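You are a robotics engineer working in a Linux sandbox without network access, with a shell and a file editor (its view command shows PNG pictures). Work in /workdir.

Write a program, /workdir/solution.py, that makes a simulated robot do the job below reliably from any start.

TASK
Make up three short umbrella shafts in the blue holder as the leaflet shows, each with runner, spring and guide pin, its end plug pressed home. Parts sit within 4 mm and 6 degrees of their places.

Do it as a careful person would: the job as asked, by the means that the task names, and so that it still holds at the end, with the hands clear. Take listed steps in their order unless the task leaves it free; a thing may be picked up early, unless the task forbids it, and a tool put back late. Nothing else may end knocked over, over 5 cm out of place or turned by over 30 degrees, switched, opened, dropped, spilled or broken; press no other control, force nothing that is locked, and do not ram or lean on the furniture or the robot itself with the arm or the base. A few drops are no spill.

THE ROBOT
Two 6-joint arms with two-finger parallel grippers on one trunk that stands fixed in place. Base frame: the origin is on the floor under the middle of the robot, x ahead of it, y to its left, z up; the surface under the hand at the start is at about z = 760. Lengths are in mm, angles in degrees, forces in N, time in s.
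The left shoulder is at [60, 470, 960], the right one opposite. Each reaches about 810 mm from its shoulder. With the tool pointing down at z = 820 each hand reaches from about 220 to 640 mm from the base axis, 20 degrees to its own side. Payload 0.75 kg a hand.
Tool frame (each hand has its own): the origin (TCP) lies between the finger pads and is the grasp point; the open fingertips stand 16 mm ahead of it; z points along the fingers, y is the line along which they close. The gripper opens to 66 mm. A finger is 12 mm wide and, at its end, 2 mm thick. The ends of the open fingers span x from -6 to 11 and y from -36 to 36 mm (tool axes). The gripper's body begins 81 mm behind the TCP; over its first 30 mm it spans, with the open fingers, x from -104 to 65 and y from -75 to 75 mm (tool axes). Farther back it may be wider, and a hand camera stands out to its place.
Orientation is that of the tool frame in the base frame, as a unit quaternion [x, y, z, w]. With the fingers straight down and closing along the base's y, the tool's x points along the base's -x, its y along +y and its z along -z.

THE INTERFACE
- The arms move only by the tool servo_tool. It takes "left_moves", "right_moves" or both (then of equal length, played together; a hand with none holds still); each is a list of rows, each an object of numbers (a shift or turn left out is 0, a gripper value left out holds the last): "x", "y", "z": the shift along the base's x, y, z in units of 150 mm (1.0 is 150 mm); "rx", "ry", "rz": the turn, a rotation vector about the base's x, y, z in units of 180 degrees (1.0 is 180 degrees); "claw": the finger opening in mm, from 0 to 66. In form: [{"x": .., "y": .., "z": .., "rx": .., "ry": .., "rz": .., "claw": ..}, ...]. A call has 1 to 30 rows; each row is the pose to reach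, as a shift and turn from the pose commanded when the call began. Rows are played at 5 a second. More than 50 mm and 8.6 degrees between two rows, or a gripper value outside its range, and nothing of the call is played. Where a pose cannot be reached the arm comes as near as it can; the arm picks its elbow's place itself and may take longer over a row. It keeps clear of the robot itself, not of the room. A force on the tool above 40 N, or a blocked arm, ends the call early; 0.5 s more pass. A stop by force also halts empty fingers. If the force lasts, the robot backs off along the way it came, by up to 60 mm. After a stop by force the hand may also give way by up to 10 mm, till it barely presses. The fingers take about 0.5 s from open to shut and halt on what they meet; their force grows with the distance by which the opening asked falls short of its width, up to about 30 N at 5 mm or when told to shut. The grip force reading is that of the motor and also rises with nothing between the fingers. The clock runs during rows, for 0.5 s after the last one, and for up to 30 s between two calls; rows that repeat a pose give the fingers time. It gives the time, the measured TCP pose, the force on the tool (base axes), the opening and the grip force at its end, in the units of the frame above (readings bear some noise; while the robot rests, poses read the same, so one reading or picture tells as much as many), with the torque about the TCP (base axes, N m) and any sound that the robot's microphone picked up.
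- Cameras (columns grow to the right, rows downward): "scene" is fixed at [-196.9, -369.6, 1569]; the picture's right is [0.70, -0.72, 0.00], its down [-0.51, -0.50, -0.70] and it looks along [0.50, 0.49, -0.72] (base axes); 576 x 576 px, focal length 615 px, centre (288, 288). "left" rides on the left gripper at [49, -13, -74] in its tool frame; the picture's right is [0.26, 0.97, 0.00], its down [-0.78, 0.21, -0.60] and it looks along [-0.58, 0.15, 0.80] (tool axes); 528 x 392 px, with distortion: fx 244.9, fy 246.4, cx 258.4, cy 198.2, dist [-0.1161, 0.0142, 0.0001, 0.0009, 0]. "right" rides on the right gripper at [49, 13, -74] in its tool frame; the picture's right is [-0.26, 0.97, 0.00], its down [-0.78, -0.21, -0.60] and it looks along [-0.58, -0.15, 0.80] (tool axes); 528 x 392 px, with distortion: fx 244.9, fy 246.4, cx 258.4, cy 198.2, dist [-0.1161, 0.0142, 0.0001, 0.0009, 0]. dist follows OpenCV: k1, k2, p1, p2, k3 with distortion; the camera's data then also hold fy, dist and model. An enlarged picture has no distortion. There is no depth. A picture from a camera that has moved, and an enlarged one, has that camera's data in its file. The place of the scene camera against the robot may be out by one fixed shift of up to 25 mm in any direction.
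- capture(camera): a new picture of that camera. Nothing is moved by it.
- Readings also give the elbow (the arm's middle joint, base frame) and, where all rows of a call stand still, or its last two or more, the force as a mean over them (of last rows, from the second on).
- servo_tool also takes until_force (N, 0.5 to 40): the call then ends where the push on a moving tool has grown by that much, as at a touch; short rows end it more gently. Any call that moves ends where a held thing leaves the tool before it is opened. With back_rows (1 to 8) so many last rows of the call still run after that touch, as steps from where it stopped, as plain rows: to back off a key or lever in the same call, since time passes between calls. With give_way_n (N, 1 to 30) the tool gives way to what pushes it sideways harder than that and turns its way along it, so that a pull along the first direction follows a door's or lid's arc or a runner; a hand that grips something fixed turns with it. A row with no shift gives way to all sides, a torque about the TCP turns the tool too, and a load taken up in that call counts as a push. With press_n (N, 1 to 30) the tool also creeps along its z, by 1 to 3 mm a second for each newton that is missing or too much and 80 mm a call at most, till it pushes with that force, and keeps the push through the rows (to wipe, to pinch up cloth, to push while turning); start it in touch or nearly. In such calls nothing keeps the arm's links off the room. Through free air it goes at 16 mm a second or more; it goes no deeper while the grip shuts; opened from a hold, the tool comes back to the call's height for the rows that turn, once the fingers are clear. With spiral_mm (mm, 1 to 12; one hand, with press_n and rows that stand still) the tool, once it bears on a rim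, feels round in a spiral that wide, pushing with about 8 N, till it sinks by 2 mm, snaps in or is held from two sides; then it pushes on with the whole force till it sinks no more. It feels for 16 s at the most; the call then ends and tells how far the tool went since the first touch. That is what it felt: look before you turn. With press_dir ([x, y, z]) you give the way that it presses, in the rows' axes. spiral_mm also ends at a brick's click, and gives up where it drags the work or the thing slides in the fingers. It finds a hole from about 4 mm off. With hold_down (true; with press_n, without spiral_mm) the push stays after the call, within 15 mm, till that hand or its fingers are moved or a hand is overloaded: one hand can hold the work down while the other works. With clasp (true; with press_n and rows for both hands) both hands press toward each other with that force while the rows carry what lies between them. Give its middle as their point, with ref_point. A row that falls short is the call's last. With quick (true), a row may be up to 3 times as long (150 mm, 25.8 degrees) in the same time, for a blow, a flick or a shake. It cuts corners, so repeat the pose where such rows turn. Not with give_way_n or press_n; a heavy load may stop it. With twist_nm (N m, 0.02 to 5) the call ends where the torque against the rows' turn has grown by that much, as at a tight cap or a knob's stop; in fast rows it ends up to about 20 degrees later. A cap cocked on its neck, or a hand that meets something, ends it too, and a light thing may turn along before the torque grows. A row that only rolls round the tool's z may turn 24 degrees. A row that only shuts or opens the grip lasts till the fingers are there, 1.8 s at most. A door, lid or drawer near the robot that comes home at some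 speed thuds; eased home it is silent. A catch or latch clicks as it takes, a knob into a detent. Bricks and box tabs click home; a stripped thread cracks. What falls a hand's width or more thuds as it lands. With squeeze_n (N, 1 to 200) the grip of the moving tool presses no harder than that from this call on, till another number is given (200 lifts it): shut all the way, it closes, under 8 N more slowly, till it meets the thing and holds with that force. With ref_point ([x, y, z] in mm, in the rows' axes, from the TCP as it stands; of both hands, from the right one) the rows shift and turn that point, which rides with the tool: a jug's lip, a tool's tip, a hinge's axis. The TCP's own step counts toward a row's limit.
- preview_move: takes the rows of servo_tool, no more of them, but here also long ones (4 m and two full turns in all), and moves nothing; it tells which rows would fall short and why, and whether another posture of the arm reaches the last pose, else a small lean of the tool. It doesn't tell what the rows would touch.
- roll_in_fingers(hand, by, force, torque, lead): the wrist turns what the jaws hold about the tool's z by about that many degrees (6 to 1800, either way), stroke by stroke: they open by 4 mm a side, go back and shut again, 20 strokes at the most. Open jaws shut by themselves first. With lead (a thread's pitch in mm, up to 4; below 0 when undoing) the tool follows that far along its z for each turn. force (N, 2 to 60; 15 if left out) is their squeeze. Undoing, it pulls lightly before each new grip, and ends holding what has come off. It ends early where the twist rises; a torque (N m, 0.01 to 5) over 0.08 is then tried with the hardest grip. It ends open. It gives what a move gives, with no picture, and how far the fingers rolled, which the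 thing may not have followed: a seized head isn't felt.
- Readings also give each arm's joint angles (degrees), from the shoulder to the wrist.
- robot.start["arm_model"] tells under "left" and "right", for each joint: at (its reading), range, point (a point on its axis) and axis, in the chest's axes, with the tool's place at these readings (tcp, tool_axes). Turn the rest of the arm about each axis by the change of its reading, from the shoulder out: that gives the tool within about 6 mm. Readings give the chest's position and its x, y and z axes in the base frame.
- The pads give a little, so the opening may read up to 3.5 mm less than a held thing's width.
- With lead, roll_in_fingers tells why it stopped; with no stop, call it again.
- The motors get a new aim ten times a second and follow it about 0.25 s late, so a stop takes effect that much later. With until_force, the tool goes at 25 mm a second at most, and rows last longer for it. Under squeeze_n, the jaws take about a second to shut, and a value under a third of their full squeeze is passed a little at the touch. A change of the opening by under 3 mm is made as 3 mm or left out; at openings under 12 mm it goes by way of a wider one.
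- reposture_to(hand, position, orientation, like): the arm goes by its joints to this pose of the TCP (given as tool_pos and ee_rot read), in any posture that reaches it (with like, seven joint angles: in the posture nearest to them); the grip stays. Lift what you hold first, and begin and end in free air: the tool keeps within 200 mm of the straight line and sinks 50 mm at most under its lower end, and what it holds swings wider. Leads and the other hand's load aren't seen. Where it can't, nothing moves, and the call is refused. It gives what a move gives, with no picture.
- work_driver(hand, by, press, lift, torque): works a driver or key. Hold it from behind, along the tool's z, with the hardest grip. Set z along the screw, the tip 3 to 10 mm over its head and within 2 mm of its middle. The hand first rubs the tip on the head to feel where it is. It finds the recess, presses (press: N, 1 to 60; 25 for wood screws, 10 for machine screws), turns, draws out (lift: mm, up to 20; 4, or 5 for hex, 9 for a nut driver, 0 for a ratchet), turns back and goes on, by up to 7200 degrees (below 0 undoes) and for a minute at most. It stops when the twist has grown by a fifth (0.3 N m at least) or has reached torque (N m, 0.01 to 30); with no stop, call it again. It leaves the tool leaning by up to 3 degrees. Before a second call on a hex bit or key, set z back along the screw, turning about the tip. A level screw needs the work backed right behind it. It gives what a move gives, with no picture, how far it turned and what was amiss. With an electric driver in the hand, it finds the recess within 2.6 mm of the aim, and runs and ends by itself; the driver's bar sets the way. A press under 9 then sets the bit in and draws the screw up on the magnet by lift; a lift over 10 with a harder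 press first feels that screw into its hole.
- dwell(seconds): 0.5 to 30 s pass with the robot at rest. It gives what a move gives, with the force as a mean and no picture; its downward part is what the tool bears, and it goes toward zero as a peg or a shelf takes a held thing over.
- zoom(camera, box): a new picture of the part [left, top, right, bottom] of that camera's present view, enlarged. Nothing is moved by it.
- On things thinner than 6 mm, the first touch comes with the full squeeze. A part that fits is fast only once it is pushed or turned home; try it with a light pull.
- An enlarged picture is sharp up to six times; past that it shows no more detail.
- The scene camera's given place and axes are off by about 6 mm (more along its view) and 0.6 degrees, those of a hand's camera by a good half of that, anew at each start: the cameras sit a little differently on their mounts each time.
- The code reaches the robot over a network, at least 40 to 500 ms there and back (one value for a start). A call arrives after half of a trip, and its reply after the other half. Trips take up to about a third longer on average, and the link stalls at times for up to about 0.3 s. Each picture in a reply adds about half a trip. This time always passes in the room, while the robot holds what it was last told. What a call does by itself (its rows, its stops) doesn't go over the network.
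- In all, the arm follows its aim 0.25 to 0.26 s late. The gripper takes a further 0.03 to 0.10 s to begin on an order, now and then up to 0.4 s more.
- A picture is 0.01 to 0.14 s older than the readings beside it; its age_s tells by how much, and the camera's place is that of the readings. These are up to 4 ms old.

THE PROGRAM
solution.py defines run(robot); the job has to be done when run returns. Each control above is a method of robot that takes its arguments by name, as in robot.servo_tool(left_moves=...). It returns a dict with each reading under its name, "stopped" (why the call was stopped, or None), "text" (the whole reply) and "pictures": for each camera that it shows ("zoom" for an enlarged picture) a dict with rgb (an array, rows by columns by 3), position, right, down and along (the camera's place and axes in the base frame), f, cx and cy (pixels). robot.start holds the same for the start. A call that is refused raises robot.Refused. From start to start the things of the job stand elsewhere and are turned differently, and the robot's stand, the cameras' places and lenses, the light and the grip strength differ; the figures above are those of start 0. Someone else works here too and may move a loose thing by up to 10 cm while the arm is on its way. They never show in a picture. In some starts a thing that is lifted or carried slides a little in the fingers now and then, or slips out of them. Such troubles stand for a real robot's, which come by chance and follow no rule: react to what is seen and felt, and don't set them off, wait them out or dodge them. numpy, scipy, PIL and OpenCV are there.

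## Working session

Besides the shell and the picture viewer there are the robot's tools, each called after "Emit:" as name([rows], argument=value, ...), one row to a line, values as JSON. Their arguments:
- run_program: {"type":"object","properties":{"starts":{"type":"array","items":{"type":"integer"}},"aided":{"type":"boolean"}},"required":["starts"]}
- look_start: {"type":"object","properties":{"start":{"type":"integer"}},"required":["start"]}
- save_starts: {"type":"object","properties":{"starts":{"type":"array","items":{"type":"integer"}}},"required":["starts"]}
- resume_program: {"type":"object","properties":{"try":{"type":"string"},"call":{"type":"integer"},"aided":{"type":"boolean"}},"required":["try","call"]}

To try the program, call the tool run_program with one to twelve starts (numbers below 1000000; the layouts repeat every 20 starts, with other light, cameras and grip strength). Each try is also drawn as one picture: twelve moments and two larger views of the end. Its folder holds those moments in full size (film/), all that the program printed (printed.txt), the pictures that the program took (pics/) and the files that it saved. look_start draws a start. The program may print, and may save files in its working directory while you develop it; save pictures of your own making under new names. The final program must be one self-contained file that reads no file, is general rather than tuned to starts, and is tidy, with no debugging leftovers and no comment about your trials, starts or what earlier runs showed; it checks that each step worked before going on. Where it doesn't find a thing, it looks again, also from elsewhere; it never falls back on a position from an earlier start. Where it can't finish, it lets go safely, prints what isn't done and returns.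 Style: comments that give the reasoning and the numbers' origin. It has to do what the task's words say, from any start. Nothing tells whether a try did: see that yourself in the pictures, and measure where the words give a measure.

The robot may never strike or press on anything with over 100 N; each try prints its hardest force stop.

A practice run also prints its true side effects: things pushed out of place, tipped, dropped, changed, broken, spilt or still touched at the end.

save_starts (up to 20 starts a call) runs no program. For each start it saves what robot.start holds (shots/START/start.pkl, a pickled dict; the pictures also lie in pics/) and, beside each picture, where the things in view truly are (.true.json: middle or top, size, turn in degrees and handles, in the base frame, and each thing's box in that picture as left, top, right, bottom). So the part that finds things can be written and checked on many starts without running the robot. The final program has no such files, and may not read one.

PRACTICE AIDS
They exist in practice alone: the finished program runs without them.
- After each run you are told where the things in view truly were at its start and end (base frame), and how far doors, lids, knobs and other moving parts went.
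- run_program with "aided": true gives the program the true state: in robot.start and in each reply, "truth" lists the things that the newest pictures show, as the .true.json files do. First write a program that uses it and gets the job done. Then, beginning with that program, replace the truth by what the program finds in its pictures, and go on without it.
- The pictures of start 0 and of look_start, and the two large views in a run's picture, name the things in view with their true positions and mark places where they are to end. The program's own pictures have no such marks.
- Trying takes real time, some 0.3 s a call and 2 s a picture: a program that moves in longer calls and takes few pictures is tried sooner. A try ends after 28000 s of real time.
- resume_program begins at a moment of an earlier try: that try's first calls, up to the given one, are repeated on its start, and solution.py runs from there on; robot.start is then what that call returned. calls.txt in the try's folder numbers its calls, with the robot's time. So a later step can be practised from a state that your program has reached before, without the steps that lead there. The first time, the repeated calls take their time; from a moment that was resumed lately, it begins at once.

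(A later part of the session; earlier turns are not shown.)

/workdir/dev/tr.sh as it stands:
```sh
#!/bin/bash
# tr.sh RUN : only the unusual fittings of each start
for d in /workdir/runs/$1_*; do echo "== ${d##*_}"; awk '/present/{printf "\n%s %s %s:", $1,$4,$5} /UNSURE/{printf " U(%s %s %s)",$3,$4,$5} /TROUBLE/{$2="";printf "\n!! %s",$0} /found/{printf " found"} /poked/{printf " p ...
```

```bash
cd /workdir/dev; cat src/70_job.py
```

```text
# --------------------------------------------------------------------- the job
# Middles of the patches of bench, 170 x 240 mm each, in which parts are looked for.
TILES = [(-105, 230), (-110, 20), (30, 20), (-10, -190), (-105, -220)]
OUTER_TILES = [(-100, -100), (-100, 130), (100, 60), (-100, 340), (-80, -340)]
LEAFLET_TILES = [(0, 190), (-20, 230)]
AWKWARD = 2.6    # a part whose best grasp costs more than this may be better laid out afresh first


class Job:
    def __init__(self, robot):
        self.things = [Thing(HOLDER, np.eye(4))]
        self.arms = left, right = [Worker(robot, side, self.things) for side in ("left", "right")]
        left.other, right.other = right, left
        self.fitted = [{} for _ in SOCKETS]    # for each socket, its parts by their shape
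        self.missed = np.zeros(3)              # where a part was last missed

    def keep_out(self, *solids):
        self.things.append(Thing(Shape("keep-out", None, solids, 15), np.eye(4)))
        return self.things[-1]

    def charted(self):
        return [thing for thing in self.things if thing.shape.name != "keep-out"]

    def loose(self, shape):
        fitted = [parts.get(shape) for parts in self.fitted]
        return [thing for thing in self.things if thing.shape is shape and thing not in fitted]

    def start(self):
        """Calibrates both arms and charts the bench. Until then they keep out of where anything may be."""
        left, right = self.arms
        self.keep_out(box([60, 400], [-600, -10], [0, 48]))    # the pile of umbrellas behind the holder
        parts_zone = self.keep_out(box([-180, 40], [-400, 330], [0, 35]), box([-20, 50], [-290, -140], [0, 56]))
        leaflet_zone = self.keep_out(prism([-45, -45, 110, 170], [115, 600], [0, 4, 272, 0]))
        for arm in self.arms:
            arm.sweep(arm.parked[0])
        calibrate(right)
        right.park()
        left.shoulder = left.shoulder + right.chain.errors[:3]
        left.chain = Chain(left.shoulder)
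        calibrate(left)
        LOGFRAME(left, right)  # DEV
        # The robot keeps its hands off its own platform, up to 110 mm ahead of the shoulders and as far below them.
        a, b = left.chain.base[:3, 3], right.chain.base[:3, 3]
        self.keep_out(box([40, 110], [-600, 600], [-200, -108])).T = pose(rot(swing([0, 1, 0], a - b)), (a + b) / 2)

        views = [view for tile in TILES for view in self.photograph(tile)]
        if self.find_leaflet(views) or any(self.find_leaflet(self.photograph(tile)) for tile in LEAFLET_TILES):
            self.things.remove(leaflet_zone)
        self.take_stock(views)
        self.things.remove(parts_zone)

    def find_leaflet(self, views):
        score, T = Chart(views).best_match(LEAFLET, NEUTRAL)
        if score > LEAST_MATCH:
            fit = fit_shape(LEAFLET, T, [4, 8, 0.1, 1e-3, 1e-3, 0.03], views, reaches=(10, 6, 3, 1.5))
            self.things.append(Thing(LEAFLET, fit.T))
        SAY('leaflet', score * 10)  # DEV
        return score > LEAST_MATCH

    def chart(self, views):
        """A chart of what the known things do not account for."""
        chart = Chart(views)
        chart.drop_wide_patches()
        for thing in self.charted():
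            chart.erase(thing, 4 if thing.shape in GRIPS else 1)
        return chart

    def take_stock(self, views):
        """Finds the parts, the plainest kinds first, and their racks."""
        chart = self.chart(views)
        for shape in LOOKS:
            found = find_parts(chart, views, shape, len(SOCKETS), self.charted())
            if found and shape in RACKS:
                found.append(rack_under(found))
            for thing in found:
                chart.erase(thing, 5 if thing.shape is shape else 3)
            self.things += found
        score, T = chart.best_match(PLUG_BLOCK, WOODEN)    # the plugs need not be in it
        if score > LEAST_MATCH:
            self.things.append(Thing(PLUG_BLOCK, T))

    def nearest_arm(self, place):
        """The leaflet is in the left arm's way to the back."""
        return self.arms[0 if place[1] > (40 if place[0] > 0 else 0) else 1]

    def photograph(self, tile):
        """Three views of a patch of the bench, from different sides."""
        arm = self.nearest_arm(tile)
        points = vec(*grid(tile[0] + np.linspace(-85, 85, 3), tile[1] + np.linspace(-120, 120, 4), [20]))
        middle, views = points.mean(0), []
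        arm.other.park()
        for _ in range(3):
            q, eye = arm.viewpoints(points, (250, 380), (46, 88), count=8000, share=0.9, subject=self.things)
            sight = unit(eye - middle)
            cost = travel(arm.q, q) / 1000 + norm(eye - middle) / 300 + np.arccos(sight[:, 2]) * (1 if views else 3)
            cost -= 3 * np.min([norm(sight - unit(view.T[:3, 3] - middle)) for view in views], 0, initial=0.55)
            arm.go_best(q, cost, 25)
            views.append(View(arm, points))
            LOG(kind='tag', view=views[-1].id, tag='survey')  # DEV
        return views

    def mouth(self, shape, k):
        return SOCKETS[k] + UP * (SOCKET_TOP if shape is SHAFT else PLATE_TOP + SHAFT.length)

    def with_shafts(self):
        """The things on the bench, and the shafts as they will stand."""
        return self.things + [Thing(SHAFT, pose(np.eye(3), s + PLATE_TOP * UP)) for s in SOCKETS]

    def search(self, shape):
        """Looks for a part that has been moved, has fallen or was not found, first near where it was missed."""
        near = np.clip(self.missed[:2], [-110, -300], [60, 300])
        for tile in [near] + 2 * sorted(TILES + OUTER_TILES, key=lambda tile: norm(tile - near)):
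            with contextlib.suppress(NoWay):
                views = self.photograph(tile)
                for part in find_parts(self.chart(views), views, shape, 2, self.charted()):
                    if locate(views[0].arm, part):
                        SAY('found', shape.name, part.middle, part.T[:3, 2])  # DEV
                        self.things.append(part)
                        return True
        return False

    def forget(self, part, place):
        self.things.remove(part)
        self.missed = place

    def handiest(self, parts, k, obstacles):
        """The best grasp of one of these parts with which it can be led straight to socket k."""
        return best_of(direct_grasp(arm, part, self.mouth(part.shape, k), obstacles)
                       for part in parts for arm in self.arms)

    def present(self, part, k, obstacles, arm):
        """Has a close look at a part and, if it lies awkwardly for socket k, lays it out afresh. Gives its grasp."""
        mouth, later = self.mouth(part.shape, k), self.with_shafts()
        for _ in range(4):
            if not locate(arm, part):
                self.forget(part, part.middle)
                raise Trouble(f"the {part.shape.name} is not where it was last seen")
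            grasp = self.handiest([part], k, obstacles)
            SAY('present', part.shape.name, k, part.middle, part.T[:3, 2], grasp.cost, grasp.arm and grasp.arm.side)  # DEV
            if grasp.cost < AWKWARD:
                return grasp
            good = holds(GRIPS[part.shape], 36 * DEG)
            taker = best_of(placing(hand, part, good, mouth, later) for hand in self.arms).arm or arm
            shift = best_of(shifting_grasp(hand, part, taker, later) for hand in self.arms)
            SAY('  shift', shift.cost)  # DEV
            if grasp.cost < shift.cost + 1.5:    # handling it twice has its risks too
                return grasp
            if np.isfinite(shift.cost):
                arm = shift.arm
                pick(shift)
                set_down(arm, taker, later)
        raise Trouble(f"no good hold of the {part.shape.name} was found")

    def prepare(self):
        """Lays out runners and plugs that lie awkwardly, while no shaft stands in the way."""
        for shape in (RUNNER, PLUG):
            done = []

            def step():
                self.complete(shape)
                later = [thing for thing in self.with_shafts() if shape is RUNNER or thing.shape is not RUNNER]
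                for part in self.loose(shape):
                    if part not in done:
                        done.append(part)
                        if self.handiest([part], 1, later).cost > AWKWARD:
                            self.present(part, 1, later, self.nearest_arm(part.middle))

            with contextlib.suppress(Trouble):    # there is another chance when the part's turn comes
                self.persist(step)

    def complete(self, shape):
        """Sees to it that the places of all parts of this kind are known."""
        while len(self.loose(shape)) < sum(shape not in parts for parts in self.fitted):
            if not self.search(shape):
                raise Hopeless(f"one {shape.name} is nowhere to be seen")

    def fetch(self, shape, k):
        """Picks up the handiest part for socket k, and gives the arm that holds it."""
        known = self.loose(shape)
        self.complete(shape)
        # One that has just been found astray gets the first try: it may be in the way, or get hemmed in.
        parts = [part for part in self.loose(shape) if part not in known] or RNG.permutation(known)
        rough = self.handiest(parts, k, self.things)
        if np.isinf(rough.cost):
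            rough = Plan(np.inf, self.nearest_arm(parts[0].middle), parts[0])
        grasp = self.present(rough.part, k, self.things, rough.arm)
        pick(grasp)
        return grasp.arm

    def fit(self, shape, k):
        arm = self.fetch(shape, k)
        part, mouth = arm.held, self.mouth(shape, k)
        at_home = Fitting(arm, SOCKETS[k], self.fitted[k].get(SHAFT)).carry_out()
        self.forget(part, mouth)
        if not at_home:
            if shape not in INNER_PARTS or self.search(shape):
                raise Trouble(f"the {shape.name} fell beside its place")
            print(f"The {shape.name} lost over shaft {k + 1} is nowhere on the bench, so it is taken to be inside.")
        self.fitted[k][shape] = Thing(shape, pose(np.eye(3), mouth - GRIPS[shape].depth * UP))
        if shape not in INNER_PARTS:
            self.things.append(self.fitted[k][shape])

    def empty_hands(self):
        for arm in self.arms:
            if arm.held:
                arm.grip(0)
                if gripping(arm):
                    arm.other.park()
                    set_down(arm, arm, self.things)
                else:
                    self.forget(arm.held, arm.T[:3, 3])
                    arm.held = None

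    def persist(self, step, *arguments):
        """Takes a step, again and again from its beginning if something goes wrong."""
        for attempts_left in reversed(range(8)):
            try:
                self.empty_hands()
                SAVE(self)  # DEV
                return step(*arguments)
            except Trouble as trouble:
                SAY('TROUBLE', trouble)  # DEV
                if isinstance(trouble, Hopeless) or not attempts_left:
                    raise
                print(f"Trying again: {trouble}.")

    def stand_clear(self):
        """Puts down whatever is still held and draws both arms back."""
        with contextlib.suppress(Trouble):
            self.empty_hands()
        for arm in self.arms * 2:    # one may be in the other's way
            if arm.held:
                lower_and_let_go(arm)
            with contextlib.suppress(Trouble):
                arm.park()


def run(robot):
    LOG(kind='start', start={k: v for k, v in robot.start.items() if k != 'pictures'})  # DEV
    job = Job(robot)
    steps = [(shape, k) for shape in GRIPS for k in range(len(SOCKETS))]
    try:
        job.start()
        job.prepare()
        for step in steps:
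            job.persist(job.fit, *step)
    except (Trouble, robot.Refused) as trouble:
        print(f"Stopped: {trouble}.")
    job.stand_clear()
    undone = [f"{shape.name} {k + 1}" for shape, k in steps if shape not in job.fitted[k]]
    print(f"Not done: {', '.join(undone)}." if undone else "All three shafts are made up.")
    SAY('END')  # DEV
```

Emit:
run_program(starts=[70,77,60,61,62,63,66,67])

```text
start 70: the program ran to its end; ended at 2287 s after 821 calls; force stops 0; side effects: none; picture: runs/027_start70/film.png
truly, at the start (base frame, mm): short shaft middle [299.0, 264.0, 780.0], turned 4.0 degrees; wide runner middle [534.0, 145.0, 776.0], turned -138.0 degrees; short spring middle [307.0, -141.0, 780.0], turned 4.0 degrees; white guide pin middle [446.0, -89.0, 790.0], turned -91.0 degrees; short shaft middle [336.0, 267.0, 780.0], turned 4.0 degrees; wide runner middle [370.0, 114.0, 776.0], turned -121.0 degrees; short spring middle [343.0, -139.0, 780.0], turned 4.0 degrees; white guide pin middle [445.0, -134.0, 790.0], turned -91.0 degrees; short shaft middle [372.0, 269.0, 780.0], turned 4.0 degrees; wide runner middle [378.0, 28.0, 776.0], turned 74.0 degrees; short spring middle [380.0, -136.0, 780.0], turned 4.0 degrees; white guide pin middle [445.0, -179.0, 790.0], turned -91.0 degrees; grey end plug middle [452.0, 32.0, 777.0], turned -153.0 degrees; grey end plug middle [305.0, 78.0, 778.0], turned -90.0 degrees; grey end plug middle [344.0, -43.0, 769.0], turned 161.0 degrees; wooden spring rest middle [343.0, -139.0, 771.0], turned -86.0 degrees
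truly, at the end (base frame, mm): short shaft middle [462.0, 10.0, 843.0], turned 26.0 degrees; wide runner middle [462.0, 81.0, 832.0], turned -106.0 degrees; short spring middle [462.0, 80.0, 836.0], turned 21.0 degrees; short shaft middle [462.0, 150.0, 843.0], turned 35.0 degrees; wide runner middle [462.0, 150.0, 832.0], turned -132.0 degrees; short spring middle [462.0, 150.0, 836.0], turned 27.0 degrees; short shaft middle [462.0, 80.0, 843.0], turned 29.0 degrees; wide runner middle [463.0, 10.0, 832.0], turned 79.0 degrees; short spring middle [462.0, 9.0, 836.0], turned 30.0 degrees; grey end plug middle [462.0, 80.0, 920.0], turned 170.0 degrees; grey end plug middle [462.0, 150.0, 920.0], turned 47.0 degrees; grey end plug middle [462.0, 10.0, 920.0], turned -166.0 degrees; leaflet middle [543.0, 435.0, 893.0], turned -90.0 degrees; wooden shaft rest middle [336.0, 267.0, 771.0], turned -86.0 degrees; wooden guide block middle [445.0, -137.0, 772.0], turned -91.0 degrees; wooden spring rest middle [342.0, -139.0, 771.0], turned -86.0 degrees
Trying again: the runner is not where it was last seen.
SOUND 474 heard: thud
SOUND 735 heard: snap
SOUND 772 heard: snap
SOUND 812 heard: snap
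All three shafts are made up.

start 77: the program ran to its end; ended at 2113 s after 794 calls; force stops 0; side effects: none; picture: runs/027_start77/film.png
truly, at the start (base frame, mm): short shaft middle [269.0, 231.0, 780.0], turned 12.0 degrees; wide runner middle [337.0, 90.0, 776.0], turned -90.0 degrees; short spring middle [281.0, -184.0, 780.0], turned 0.0 degrees; white guide pin middle [418.0, -134.0, 790.0], turned -83.0 degrees; short shaft middle [305.0, 239.0, 780.0], turned 12.0 degrees; wide runner middle [337.0, -5.0, 776.0], turned -93.0 degrees; short spring middle [318.0, -184.0, 780.0], turned 0.0 degrees; white guide pin middle [423.0, -179.0, 790.0], turned -83.0 degrees; short shaft middle [341.0, 246.0, 780.0], turned 12.0 degrees; wide runner middle [369.0, -79.0, 776.0], turned -30.0 degrees; short spring middle [355.0, -184.0, 780.0], turned 0.0 degrees; white guide pin middle [429.0, -224.0, 790.0], turned -83.0 degrees; grey end plug middle [317.0, 110.0, 769.0], turned -168.0 degrees; grey end plug middle [279.0, 67.0, 778.0], turned -100.0 degrees; grey end plug middle [341.0, 44.0, 769.0], turned -87.0 degrees; wooden spring rest middle [318.0, -184.0, 771.0], turned -90.0 degrees
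truly, at the end (base frame, mm): short shaft middle [412.0, 30.0, 843.0], turned 25.0 degrees; wide runner middle [411.0, 100.0, 832.0], turned -140.0 degrees; short shaft middle [412.0, -40.0, 843.0], turned 22.0 degrees; wide runner middle [412.0, -40.0, 832.0], turned 44.0 degrees; short shaft middle [412.0, 100.0, 843.0], turned 34.0 degrees; wide runner middle [412.0, 29.0, 832.0], turned -19.0 degrees; grey end plug middle [412.0, 100.0, 920.0], turned 136.0 degrees; grey end plug middle [412.0, -40.0, 920.0], turned 23.0 degrees; grey end plug middle [412.0, 30.0, 920.0], turned 172.0 degrees; leaflet middle [493.0, 370.0, 893.0], turned -90.0 degrees; wooden shaft rest middle [305.0, 239.0, 771.0], turned -78.0 degrees; umbrella shaft middle [561.0, -300.0, 778.0], turned -78.0 degrees; wooden guide block middle [425.0, -179.0, 772.0], turned -84.0 degrees; umbrella shaft middle [579.0, -312.0, 779.0], turned -80.0 degrees; umbrella shaft middle [597.0, -300.0, 787.0], turned -81.0 degrees; wooden spring rest middle [317.0, -184.0, 771.0], turned -90.0 degrees
Trying again: no good hold of the end plug was found.
SOUND 440 heard: thud
SOUND 679 heard: snap
SOUND 721 heard: snap
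SOUND 785 heard: snap
All three shafts are made up.

start 60: the program ran to its end; ended at 1865 s after 729 calls; force stops 0; side effects: none; picture: runs/027_start60/film.png
truly, at the start (base frame, mm): short shaft middle [266.0, 257.0, 780.0], turned -4.0 degrees; wide runner middle [348.0, 98.0, 776.0], turned 176.0 degrees; short spring middle [283.0, -237.0, 780.0], turned 5.0 degrees; white guide pin middle [411.0, -139.0, 790.0], turned -84.0 degrees; short shaft middle [303.0, 254.0, 780.0], turned -4.0 degrees; wide runner middle [349.0, 17.0, 776.0], turned 81.0 degrees; short spring middle [320.0, -233.0, 780.0], turned 5.0 degrees; white guide pin middle [416.0, -183.0, 790.0], turned -84.0 degrees; short shaft middle [340.0, 252.0, 780.0], turned -4.0 degrees; wide runner middle [334.0, -77.0, 776.0], turned -177.0 degrees; short spring middle [357.0, -230.0, 780.0], turned 5.0 degrees; white guide pin middle [420.0, -228.0, 790.0], turned -84.0 degrees; grey end plug middle [264.0, 119.0, 769.0], turned 133.0 degrees; grey end plug middle [308.0, 3.0, 769.0], turned -171.0 degrees; grey end plug middle [282.0, -138.0, 769.0], turned -179.0 degrees; wooden shaft rest middle [303.0, 254.0, 771.0], turned -94.0 degrees
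truly, at the end (base frame, mm): short shaft middle [412.0, -40.0, 843.0], turned 25.0 degrees; wide runner middle [412.0, 101.0, 832.0], turned 122.0 degrees; white guide pin middle [411.0, 100.0, 881.0], turned -55.0 degrees; short shaft middle [412.0, 30.0, 843.0], turned 27.0 degrees; wide runner middle [412.0, -40.0, 832.0], turned 70.0 degrees; short shaft middle [412.0, 100.0, 843.0], turned 27.0 degrees; wide runner middle [412.0, 30.0, 832.0], turned -127.0 degrees; grey end plug middle [412.0, -40.0, 920.0], turned 154.0 degrees; grey end plug middle [412.0, 100.0, 920.0], turned 156.0 degrees; grey end plug middle [412.0, 30.0, 920.0], turned 172.0 degrees; leaflet middle [493.0, 364.0, 893.0], turned -96.0 degrees; wooden shaft rest middle [303.0, 254.0, 771.0], turned -94.0 degrees; wooden spring rest middle [322.0, -234.0, 771.0], turned -85.0 degrees; wooden guide block middle [415.0, -184.0, 772.0], turned -85.0 degrees; umbrella shaft middle [561.0, -300.0, 778.0], turned -78.0 degrees; umbrella shaft middle [579.0, -312.0, 779.0], turned -80.0 degrees
SOUND 625 heard: snap
SOUND 665 heard: snap
SOUND 720 heard: snap
All three shafts are made up.

start 61: the program ran to its end; ended at 2039 s after 853 calls; force stops 0; side effects: none; picture: runs/027_start61/film.png
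truly, at the start (base frame, mm): short shaft middle [269.0, 266.0, 780.0], turned -1.0 degrees; wide runner middle [323.0, 149.0, 776.0], turned 30.0 degrees; short spring middle [279.0, -217.0, 780.0], turned -14.0 degrees; white guide pin middle [429.0, -126.0, 790.0], turned -90.0 degrees; short shaft middle [306.0, 266.0, 780.0], turned -1.0 degrees; wide runner middle [470.0, 56.0, 776.0], turned -54.0 degrees; short spring middle [315.0, -226.0, 780.0], turned -14.0 degrees; white guide pin middle [429.0, -171.0, 790.0], turned -90.0 degrees; short shaft middle [343.0, 265.0, 780.0], turned -1.0 degrees; wide runner middle [327.0, 9.0, 776.0], turned -76.0 degrees; short spring middle [351.0, -234.0, 780.0], turned -14.0 degrees; white guide pin middle [429.0, -216.0, 790.0], turned -90.0 degrees; grey end plug middle [351.0, 74.0, 769.0], turned -6.0 degrees; grey end plug middle [341.0, 34.0, 769.0], turned -16.0 degrees; grey end plug middle [366.0, -40.0, 771.0], turned 151.0 degrees; wooden shaft rest middle [306.0, 266.0, 771.0], turned -91.0 degrees
truly, at the end (base frame, mm): short shaft middle [412.0, -40.0, 843.0], turned 23.0 degrees; wide runner middle [412.0, 100.0, 832.0], turned 31.0 degrees; short shaft middle [412.0, 100.0, 843.0], turned 31.0 degrees; wide runner middle [412.0, -39.0, 832.0], turned -122.0 degrees; short shaft middle [412.0, 30.0, 843.0], turned 28.0 degrees; wide runner middle [413.0, 30.0, 832.0], turned -72.0 degrees; grey end plug middle [412.0, -40.0, 920.0], turned -173.0 degrees; grey end plug middle [413.0, 100.0, 920.0], turned -43.0 degrees; grey end plug middle [412.0, 30.0, 920.0], turned 37.0 degrees; leaflet middle [493.0, 385.0, 893.0], turned -90.0 degrees; wooden shaft rest middle [306.0, 266.0, 771.0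], turned -91.0 degrees; wooden spring rest middle [315.0, -226.0, 771.0], turned -104.0 degrees; umbrella shaft middle [561.0, -300.0, 778.0], turned -78.0 degrees; umbrella shaft middle [579.0, -312.0, 779.0], turned -80.0 degrees; wooden guide block middle [429.0, -171.0, 772.0], turned -90.0 degrees; umbrella shaft middle [597.0, -300.0, 787.0], turned -81.0 degrees
SOUND 431 heard: thud
SOUND 476 heard: thud
SOUND 512 heard: thud
SOUND 726 heard: snap
SOUND 770 heard: snap
STOP None ["left hand out of reach, approached as far as the arm can: row 5 (row 5: the arm would meet the robot's body; short by 3.0 mm and 0.0 degrees)"]
Trying again: the left arm was stopped on its way.
STOP None ["left hand out of reach, approached as far as the arm can: row 19 (row 19: the arm would meet the robot's body; short by 4.0 mm and 3.0 degrees)"]
Trying again: the left arm was stopped on its way.
SOUND 844 heard: snap
All three shafts are made up.

start 62: the program ran to its end; ended at 1750 s after 812 calls; force stops 0; side effects: none; picture: runs/027_start62/film.png
truly, at the start (base frame, mm): short shaft middle [357.0, 220.0, 780.0], turned 1.0 degrees; wide runner middle [425.0, 31.0, 776.0], turned -107.0 degrees; short spring middle [370.0, -222.0, 780.0], turned -12.0 degrees; white guide pin middle [511.0, -190.0, 790.0], turned -85.0 degrees; short shaft middle [394.0, 221.0, 780.0], turned 1.0 degrees; wide runner middle [455.0, -57.0, 776.0], turned 64.0 degrees; short spring middle [407.0, -230.0, 780.0], turned -12.0 degrees; white guide pin middle [514.0, -234.0, 790.0], turned -85.0 degrees; short shaft middle [431.0, 221.0, 780.0], turned 1.0 degrees; wide runner middle [371.0, -126.0, 776.0], turned 81.0 degrees; short spring middle [443.0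, -237.0, 780.0], turned -12.0 degrees; white guide pin middle [518.0, -279.0, 790.0], turned -85.0 degrees; grey end plug middle [404.0, 83.0, 769.0], turned 176.0 degrees; grey end plug middle [372.0, -20.0, 778.0], turned -90.0 degrees; grey end plug middle [418.0, -128.0, 769.0], turned -164.0 degrees; wooden shaft rest middle [394.0, 221.0, 771.0], turned -89.0 degrees
truly, at the end (base frame, mm): short shaft middle [512.0, -90.0, 843.0], turned -13.0 degrees; wide runner middle [512.0, 50.0, 832.0], turned -118.0 degrees; short spring middle [513.0, 51.0, 836.0], turned 34.0 degrees; short shaft middle [512.0, -20.0, 843.0], turned 19.0 degrees; wide runner middle [513.0, -20.0, 832.0], turned 74.0 degrees; short spring middle [513.0, -89.0, 836.0], turned -68.0 degrees; short shaft middle [512.0, 50.0, 843.0], turned 34.0 degrees; wide runner middle [511.0, -89.0, 832.0], turned -77.0 degrees; short spring middle [513.0, -19.0, 836.0], turned -8.0 degrees; grey end plug middle [512.0, -20.0, 920.0], turned -174.0 degrees; grey end plug middle [512.0, -90.0, 920.0], turned -99.0 degrees; grey end plug middle [512.0, 50.0, 920.0], turned -178.0 degrees; leaflet middle [590.0, 322.0, 893.0], turned -94.0 degrees; wooden spring rest middle [405.0, -230.0, 771.0], turned -102.0 degrees; wooden shaft rest middle [393.0, 221.0, 771.0], turned -89.0 degrees; wooden guide block middle [516.0, -235.0, 772.0], turned -86.0 degrees
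SOUND 519 heard: thud
SOUND 556 heard: thud
SOUND 727 heard: snap
SOUND 765 heard: snap
SOUND 804 heard: snap
All three shafts are made up.

start 63: the program ran to its end; ended at 1944 s after 744 calls; force stops 0; side effects: none; picture: runs/027_start63/film.png
truly, at the start (base frame, mm): short shaft middle [266.0, 181.0, 780.0], turned 3.0 degrees; wide runner middle [345.0, 45.0, 776.0], turned -98.0 degrees; short spring middle [286.0, -328.0, 780.0], turned 8.0 degrees; white guide pin middle [444.0, -262.0, 790.0], turned -95.0 degrees; short shaft middle [303.0, 183.0, 780.0], turned 3.0 degrees; wide runner middle [349.0, -69.0, 776.0], turned -100.0 degrees; short spring middle [322.0, -323.0, 780.0], turned 8.0 degrees; white guide pin middle [439.0, -306.0, 790.0], turned -95.0 degrees; short shaft middle [340.0, 185.0, 780.0], turned 3.0 degrees; wide runner middle [402.0, -211.0, 776.0], turned -90.0 degrees; short spring middle [359.0, -318.0, 780.0], turned 8.0 degrees; white guide pin middle [435.0, -351.0, 790.0], turned -95.0 degrees; grey end plug middle [258.0, 37.0, 769.0], turned 146.0 degrees; grey end plug middle [269.0, -67.0, 778.0], turned -80.0 degrees; grey end plug middle [334.0, -167.0, 769.0], turned 167.0 degrees; wooden plug block middle [269.0, -67.0, 768.0], turned -80.0 degrees
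truly, at the end (base frame, mm): short shaft middle [412.0, -140.0, 843.0], turned -14.0 degrees; wide runner middle [413.0, -140.0, 832.0], turned 30.0 degrees; white guide pin middle [412.0, -139.0, 881.0], turned 62.0 degrees; short shaft middle [412.0, -70.0, 843.0], turned 16.0 degrees; wide runner middle [412.0, -70.0, 832.0], turned -52.0 degrees; short shaft middle [412.0, 0.0, 843.0], turned 23.0 degrees; wide runner middle [411.0, 0.0, 832.0], turned 128.0 degrees; short spring middle [411.0, -139.0, 836.0], turned -19.0 degrees; grey end plug middle [412.0, -140.0, 920.0], turned -119.0 degrees; grey end plug middle [412.0, 0.0, 920.0], turned 142.0 degrees; grey end plug middle [412.0, -70.0, 920.0], turned 160.0 degrees; leaflet middle [493.0, 285.0, 893.0], turned -90.0 degrees; wooden guide block middle [438.0, -306.0, 772.0], turned -95.0 degrees; wooden spring rest middle [322.0, -323.0, 771.0], turned -82.0 degrees; umbrella shaft middle [561.0, -400.0, 778.0], turned -78.0 degrees; umbrella shaft middle [539.0, -365.0, 767.0], turned -80.0 degrees
SOUND 379 heard: thud
SOUND 416 heard: thud
SOUND 451 heard: thud
Trying again: the end plug is not where it was last seen.
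SOUND 651 heard: snap
SOUND 694 heard: snap
SOUND 735 heard: snap
All three shafts are made up.

start 66: the program ran to its end; ended at 1911 s after 717 calls; force stops 0; side effects: none; picture: runs/027_start66/film.png
truly, at the start (base frame, mm): short shaft middle [256.0, 258.0, 780.0], turned -1.0 degrees; wide runner middle [470.0, 70.0, 776.0], turned 121.0 degrees; short spring middle [284.0, -233.0, 780.0], turned 17.0 degrees; white guide pin middle [437.0, -151.0, 790.0], turned -93.0 degrees; short shaft middle [293.0, 257.0, 780.0], turned -1.0 degrees; wide runner middle [351.0, 52.0, 776.0], turned -83.0 degrees; short spring middle [319.0, -221.0, 780.0], turned 17.0 degrees; white guide pin middle [435.0, -196.0, 790.0], turned -93.0 degrees; short shaft middle [330.0, 256.0, 780.0], turned -1.0 degrees; wide runner middle [395.0, -86.0, 776.0], turned 162.0 degrees; short spring middle [355.0, -210.0, 780.0], turned 17.0 degrees; white guide pin middle [433.0, -241.0, 790.0], turned -93.0 degrees; grey end plug middle [321.0, 149.0, 769.0], turned -180.0 degrees; grey end plug middle [276.0, 46.0, 778.0], turned -91.0 degrees; grey end plug middle [335.0, -16.0, 769.0], turned 71.0 degrees; wooden guide block middle [436.0, -196.0, 772.0], turned -93.0 degrees
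truly, at the end (base frame, mm): short shaft middle [412.0, 100.0, 843.0], turned 31.0 degrees; wide runner middle [412.0, -39.0, 832.0], turned -28.0 degrees; white guide pin middle [412.0, 100.0, 881.0], turned 146.0 degrees; short shaft middle [412.0, 30.0, 843.0], turned 27.0 degrees; wide runner middle [412.0, 30.0, 832.0], turned -85.0 degrees; short spring middle [412.0, 100.0, 836.0], turned 15.0 degrees; white guide pin middle [412.0, -40.0, 881.0], turned 82.0 degrees; short shaft middle [412.0, -40.0, 843.0], turned 22.0 degrees; wide runner middle [412.0, 100.0, 832.0], turned 178.0 degrees; short spring middle [412.0, 31.0, 836.0], turned -20.0 degrees; white guide pin middle [412.0, 30.0, 881.0], turned 61.0 degrees; grey end plug middle [412.0, -40.0, 920.0], turned 160.0 degrees; grey end plug middle [412.0, 30.0, 920.0], turned 143.0 degrees; grey end plug middle [412.0, 100.0, 920.0], turned -149.0 degrees; leaflet middle [480.0, 380.0, 893.0], turned -88.0 degrees; wooden shaft rest middle [293.0, 257.0, 771.0], turned -91.0 degrees
SOUND 614 heard: snap
SOUND 654 heard: snap
SOUND 708 heard: snap
All three shafts are made up.

start 67: the program ran to its end; ended at 1978 s after 780 calls; force stops 0; side effects: none; picture: runs/027_start67/film.png
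truly, at the start (base frame, mm): short shaft middle [280.0, 279.0, 780.0], turned -8.0 degrees; wide runner middle [478.0, 114.0, 776.0], turned 105.0 degrees; short spring middle [262.0, -191.0, 780.0], turned 8.0 degrees; white guide pin middle [432.0, -123.0, 790.0], turned -88.0 degrees; short shaft middle [317.0, 274.0, 780.0], turned -8.0 degrees; wide runner middle [333.0, -15.0, 776.0], turned -92.0 degrees; short spring middle [298.0, -186.0, 780.0], turned 8.0 degrees; white guide pin middle [433.0, -168.0, 790.0], turned -88.0 degrees; short shaft middle [354.0, 269.0, 780.0], turned -8.0 degrees; wide runner middle [266.0, -50.0, 776.0], turned 169.0 degrees; short spring middle [335.0, -180.0, 780.0], turned 8.0 degrees; white guide pin middle [435.0, -213.0, 790.0], turned -88.0 degrees; grey end plug middle [355.0, 71.0, 769.0], turned -152.0 degrees; grey end plug middle [269.0, 65.0, 778.0], turned -97.0 degrees; grey end plug middle [329.0, -86.0, 769.0], turned 64.0 degrees; wooden shaft rest middle [317.0, 274.0, 771.0], turned -98.0 degrees
truly, at the end (base frame, mm): short shaft middle [412.0, -40.0, 843.0], turned 20.0 degrees; wide runner middle [412.0, 101.0, 832.0], turned 53.0 degrees; white guide pin middle [412.0, 101.0, 881.0], turned -154.0 degrees; short shaft middle [412.0, 30.0, 843.0], turned 28.0 degrees; wide runner middle [412.0, -41.0, 832.0], turned -115.0 degrees; short shaft middle [412.0, 100.0, 843.0], turned 32.0 degrees; wide runner middle [412.0, 31.0, 832.0], turned 36.0 degrees; grey end plug middle [412.0, -40.0, 920.0], turned 161.0 degrees; grey end plug middle [412.0, 30.0, 920.0], turned 147.0 degrees; grey end plug middle [412.0, 100.0, 920.0], turned 146.0 degrees; leaflet middle [492.0, 370.0, 893.0],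 turned -91.0 degrees; wooden shaft rest middle [317.0, 274.0, 771.0], turned -98.0 degrees; umbrella shaft middle [561.0, -300.0, 778.0], turned -78.0 degrees; umbrella shaft middle [579.0, -312.0, 779.0], turned -80.0 degrees; umbrella shaft middle [597.0, -300.0, 787.0], turned -81.0 degrees; wooden guide block middle [433.0, -168.0, 772.0], turned -88.0 degrees
SOUND 673 heard: snap
SOUND 717 heard: snap
SOUND 771 heard: snap
All three shafts are made up.
```

```bash
cd /workdir/dev; ./tr.sh 027; grep -h slid /workdir/runs/027_*/say.txt | awk '{print $6}' | sort -n | awk '{a[NR]=$1} END{print a[1], a[int(NR/2)], a[NR-5],a[NR-4],a[NR-3],a[NR-2],a[NR-1], a[NR]}'; grep -h slid /workdir/runs/027_*/say.txt | head -3
```

```text
== start60
92 end plug: shift 3.5
192 shaft 2: p-3.2 p-5.9 l-27.9 R0.79@-28.2
311 runner 2: p-4.8 l-23.5 p-23.8 p-28.4 l-42.1 l-56.7 l-71.9 l-87.8 l-101.3 R0.79@-101.9
== start61
140 end plug: shift 5.6
163 shaft 0: p-2.5 p-5.5 l-27.6 R0.90@-27.7
201 shaft 1: p-2.2 p-6.3 l-27.2 R0.87@-27.8
245 shaft 2: p-2.7 p-5.0 l-27.9 R0.92@-27.7
442 spring 1: p-6.2 l-19.8 p-25.9 l-40.8 l-56.8 l-64.7 R0.12@-104.8
556 guide pin: p-2.5 p-4.2 l-16.9 p-16.9 p-16.9 p-19.5 l-22.6 l-36.2 R0.91@-44.1 p-45.2 l-45.3 R0.20@-44.5
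!! 804  TROUBLE the left arm was stopped on its way
!! 810  TROUBLE the left arm was stopped on its way
== start62
136 shaft 1: p-3.3 p-2.2 p-2.4 p-3.9 p-2.2 p-2.0 p-1.9 p-6.2 l-27.6 R0.79@-28.1
252 shaft 2: p-2.8 p-2.9 p-3.4 p-2.4 p-6.7 l-28.3 R0.90@-28.3
321 runner 0: p-8.4 l-23.3 p-23.5 p-28.2 l-44.4 l-61.2 l-78.1 l-94.1 l-101.4 R0.71@-102.0
372 runner 1: p-5.3 l-23.4 p-23.6 p-24.0 p-30.6 l-45.4 l-60.5 l-75.6 l-89.3 l-100.4 R0.71@-101.5
== start63
!! 576  TROUBLE the end plug is not where it was last seen found
== start66
128 shaft 0: p-2.7 p-6.1 l-27.1 R0.74@-27.5
== start67
164 shaft 0: p-1.7 p-5.0 l-26.3 R0.71@-27.4
269 runner 0: p-3.9 l-23.3 p-18.9 p-28.9 l-44.0 l-60.7 l-73.8 l-89.3 l-101.1 R0.65@-101.8
469 spring 2: p-2.0 p-3.3 l-24.5 l-37.5 l-46.0 R0.20@-105.1
566 guide pin: p-5.6 l-16.6 p-21.8 l-28.2 l-37.4 R0.31@-45.8
== start70
137 end plug: shift 3.8
163 shaft 0: p-1.9 p-2.6 p-3.0 p-3.7 p-2.1 p-5.9 l-25.4 R0.76@-28.2
233 shaft 1: p-2.3 p-7.2 l-27.9 R0.87@-28.0
275 shaft 2: p-3.7 p-7.7 l-27.9 R0.94@-28.0
!! 388  TROUBLE the runner is not where it was last seen found
517 spring 2: U(v164 74/78 62/7) U(v166 74/75 66/6) U(v168 72/76 62/8) U(v170 40/74 74/13) p-5.5 l-25.2 l-40.7 l-49.6 R0.19@-107.1
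579 guide pin: p-9.3 l-17.8 p-24.7 l-34.1 R0.04@-46.0
630 guide pin: p-6.7 l-17.7 p-22.4 l-35.4 R0.25@-45.9
676 guide pin: shift 8.0 p-8.8 l-27.7 l-37.1 R0.22@-43.6
== start77
100 end plug: shift inf
105 end plug: shift inf
110 end plug: shift inf
115 end plug: shift inf
!! 115  TROUBLE no good hold of the end plug was found found
120 shaft 0: p-2.4 p-2.6 p-2.2 p-4.8 l-27.5 R0.73@-28.1
191 shaft 1: p-3.1 p-2.9 p-3.0 p-3.6 p-8.1 l-27.8 R0.81@-27.9
365 runner 2: p-5.5 l-23.2 p-28.8 l-44.2 l-58.4 l-74.9 l-90.3 l-99.9 R0.67@-100.6
531 guide pin: p-2.5 p-5.4 l-27.8 l-34.9 R0.29@-47.9
734 end plug: shift 7.1
[-0.1,-1.0,-2.0] [0.4,-0.7,-1.3] [4.1,-6.0,-1.8] [4.5,11.0,0.8] [4.6,10.8,1.0] [5.2,11.9,0.7] [5.3,8.9,1.0] [6.0,7.0,1.0]
143 429s    slid [-0.2,-0.3] -16.1 [2.2,-5.4,-0.4]
180 502s    slid [-1.0,-0.5] -14.1 [0.0,-0.1,-1.4]
217 578s    slid [-0.2,0.4] -15.9 [0.2,-2.6,-1.2]
```

View /workdir/runs/027_start61/film.png

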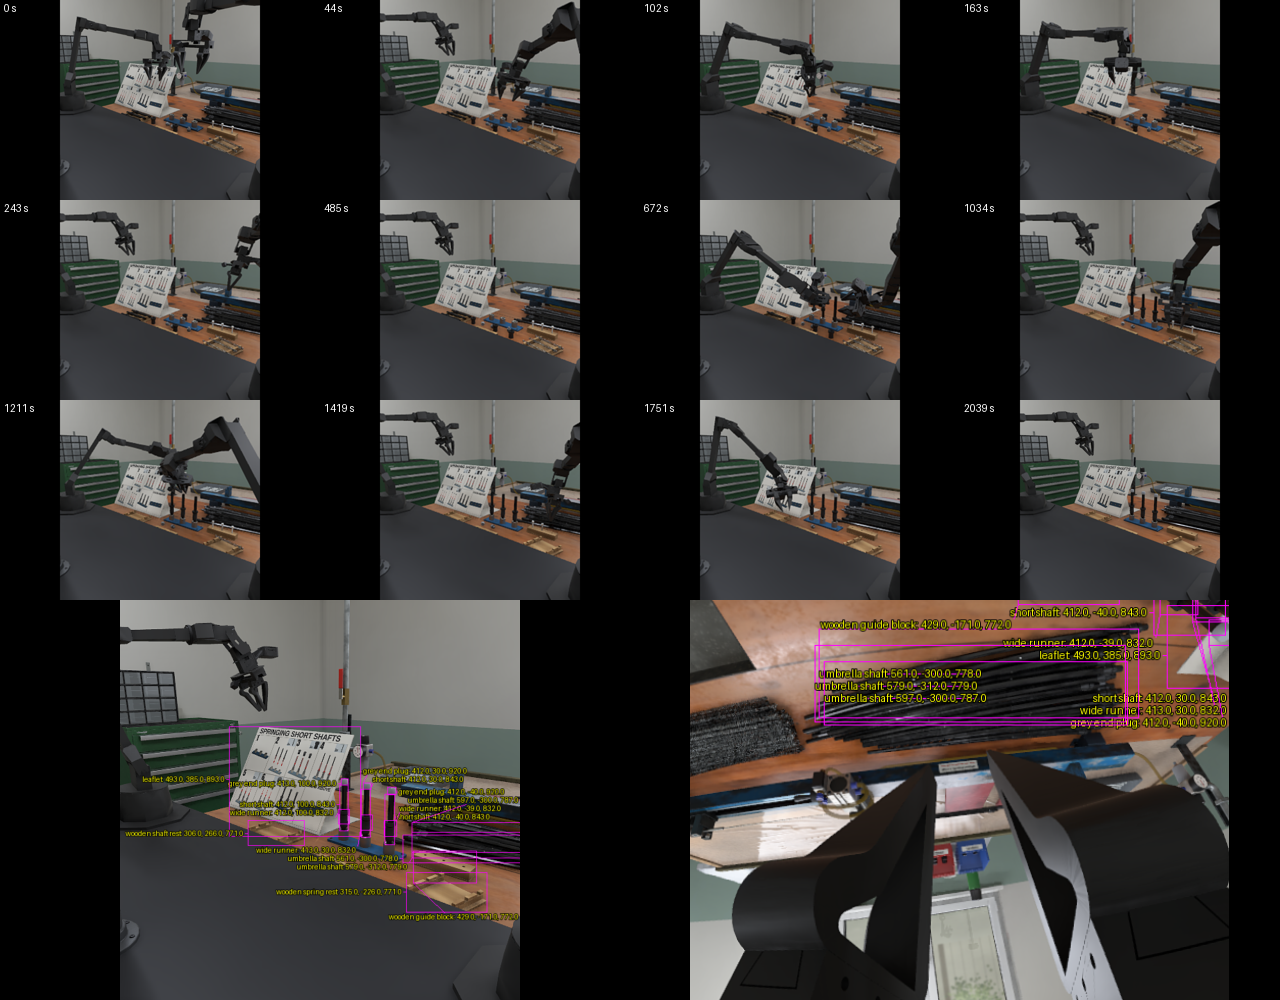

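```bash
cd /workdir/runs; grep -n -B12 -A14 'TROUBLE' 027_start61/say.txt | cut -c1-200 | head -70; echo ......; head -40 027_start77/say.txt | cut -c1-200
```

```text
185-763 1555s    poked [-0.2,0.0] -6.9
186-765 1556s    v212 74/78 70/100 moved [0.3,-0.0,0.2] [0.4,-0.4] mouth [0.3,-0.0] off [-0.2,-0.1] -6.8
187-766 1558s    push 5 [-0.2,-0.4] -7.5 [3.5,-3.7,3.9] 16.3 
188-767 1561s    push 10 [0.4,-0.7] -7.7 [0.3,-0.8,8.4] 16.3 
189-768 1564s    push 15 [0.3,-0.5] -7.7 [2.9,-2.1,10.3] 16.3 
190-769 1567s    push 20 [0.4,0.2] -7.7 [3.4,-1.1,13.3] 16.3 
191-770 1569s    push 25 [-0.2,-0.5] -8.8 [0.7,-0.6,14.9] 16.3 snap
192-771 1572s    push 30 [-0.2,-0.2] -9.0 [2.9,-2.2,19.3] 16.3 snap
193-776 1578s    rest v214 91/100 0.96 92.4 -8.0
194-784 1604s present end plug 2 [-71.4,3.7,9.6] [0.3,1.0,-0.0] 5.5 left
195-784 1621s   shift 2.4
196-801 1669s present end plug 2 [-73.9,36.0,9.0] [-0.9,-0.5,0.0] 1.1 left
197:804 1675s TROUBLE the left arm was stopped on its way
198-808 1685s present end plug 2 [-74.4,36.6,9.1] [-0.9,-0.5,-0.0] 0.9 left
199-808 1686s   narrow plain_way 2
200:810 1690s TROUBLE the left arm was stopped on its way
201-814 1700s present end plug 2 [-74.2,36.2,9.0] [-0.9,-0.5,-0.0] 0.9 left
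202-814 1701s   narrow plain_way 2
203-828 1727s    v226 81/70 75/94 moved [0.8,-0.1,-0.3] [1.3,-0.7] mouth [1.4,0.2] off [-0.3,-0.9] 18.0
204-831 1729s    v228 78/67 80/95 moved [0.1,0.1,-0.1] [-0.8,-0.4] mouth [-0.0,-0.1] off [-0.1,-0.7] 7.4
205-839 1738s    settled [-0.3,-0.1] 4.0 aim [0.0,0.0]
206-840 1739s    poked [-0.0,1.2] -6.4
207-842 1740s    v230 83/75 49/99 moved [0.3,-0.3,0.0] [-0.1,-0.4] mouth [-0.0,1.1] off [0.1,-0.2] -6.6
208-843 1743s    push 5 [-1.0,-0.1] -7.1 [-0.5,0.7,1.0] 16.3 
209-844 1746s    push 10 [-0.8,1.5] -8.4 [-1.8,6.4,2.3] 16.3 snap
210-845 1748s    push 15 [-1.1,0.5] -8.8 [-2.8,3.8,8.2] 16.3 snap
211-850 1753s    rest v232 93/98 0.96 94.1 -8.3
212-853 1760s END
......
94 188s leaflet 8.1
100 312s present end plug 1 [-93.9,80.3,10.3] [-0.2,1.0,-0.0] inf left
100 345s   shift inf
105 374s present end plug 1 [-94.8,79.8,9.8] [-0.2,1.0,-0.0] inf left
105 403s   shift inf
110 426s present end plug 1 [-94.4,80.2,9.6] [-0.2,1.0,-0.0] inf left
110 455s   shift inf
115 472s present end plug 1 [-94.6,80.3,9.8] [-0.2,1.0,-0.0] inf left
115 487s   shift inf
115 487s TROUBLE no good hold of the end plug was found
120 513s present shaft 0 [-105.5,207.9,21.7] [0.2,-1.0,0.0] 0.3 left
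134 546s    v49 92/71 78/82 moved [1.0,0.4,0.5] [0.2,0.3] mouth [-0.0,-0.0] off [0.5,0.8] 16.8
137 552s    v51 84/69 69/85 moved [-0.6,-0.1,-0.5] [-0.2,0.3] mouth [-0.0,-0.0] off [-1.4,0.7] 4.3
149 569s    settled [-0.5,-0.3] 3.3 aim [0.0,0.0]
150 571s    poked [0.2,-0.6] -2.4
152 573s    v53 77/67 75/83 moved [0.5,-0.0,0.7] [0.3,0.1] mouth [-0.0,-0.0] off [0.7,-0.6] -1.7
156 579s    settled [-0.3,-0.2] 2.9 aim [-0.4,0.1]
157 581s    poked [0.3,-0.5] -2.6
159 583s    v55 70/67 73/81 moved [-0.6,0.7,-0.7] [0.1,0.2] mouth [-0.0,-0.0] off [-0.3,0.2] -3.3
163 589s    settled [-0.2,-0.5] 2.0 aim [0.1,-0.2]
164 591s    poked [0.5,-0.2] -2.2
166 593s    v57 80/66 75/86 moved [-0.0,0.1,0.0] [0.1,0.3] mouth [-0.0,-0.0] off [0.5,-0.1] -2.2
175 605s    settled [-0.5,0.2] 0.9 aim [-0.4,0.2]
176 606s    poked [-0.6,0.7] -4.8
178 608s    v59 78/68 71/82 moved [-0.0,-0.1,0.3] [0.1,-0.1] mouth [-0.0,-0.0] off [-0.6,0.5] -4.5
179 610s    slid [-0.0,-0.1] -14.9 [-0.5,1.1,-1.6]
180 612s    led [-0.1,0.9] -27.5 [-0.8,3.5,-1.2]
184 616s    rest v61 64/82 0.73 102.6 -28.1
191 634s present shaft 1 [-141.8,200.5,21.3] [0.2,-1.0,0.0] 0.3 left
203 661s    v66 92/70 92/81 moved [-0.0,0.7,0.5] [0.3,0.1] mouth [-0.0,-0.0] off [0.6,0.8] 19.2
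206 665s    v68 94/68 81/75 moved [0.1,0.3,-0.3] [0.0,-0.0] mouth [-0.0,-0.0] off [0.7,1.0] 7.0
211 672s    settled [0.1,-0.2] 1.8 aim [0.0,0.0]
212 674s    poked [0.7,-0.1] -3.1
214 675s    v70 88/66 84/78 moved [-0.2,0.2,0.2] [0.1,0.4] mouth [-0.0,-0.0] off [0.5,0.1] -2.9
217 680s    settled [0.2,-0.1] 2.1 aim [-0.1,0.1]
218 681s    poked [0.7,0.1] -2.9
220 683s    v72 89/65 83/84 moved [-0.1,-0.2,-0.1] [0.0,0.1] mouth [-0.0,-0.0] off [0.6,-0.1] -3.0
222 686s    settled [-0.0,0.2] 3.3 aim [-0.2,-0.1]
223 687s    poked [0.8,-0.2] -3.0
225 689s    v74 88/65 85/82 moved [-0.2,0.2,0.0] [0.1,0.2] mouth [-0.0,-0.0] off [0.5,-0.1] -3.0
```

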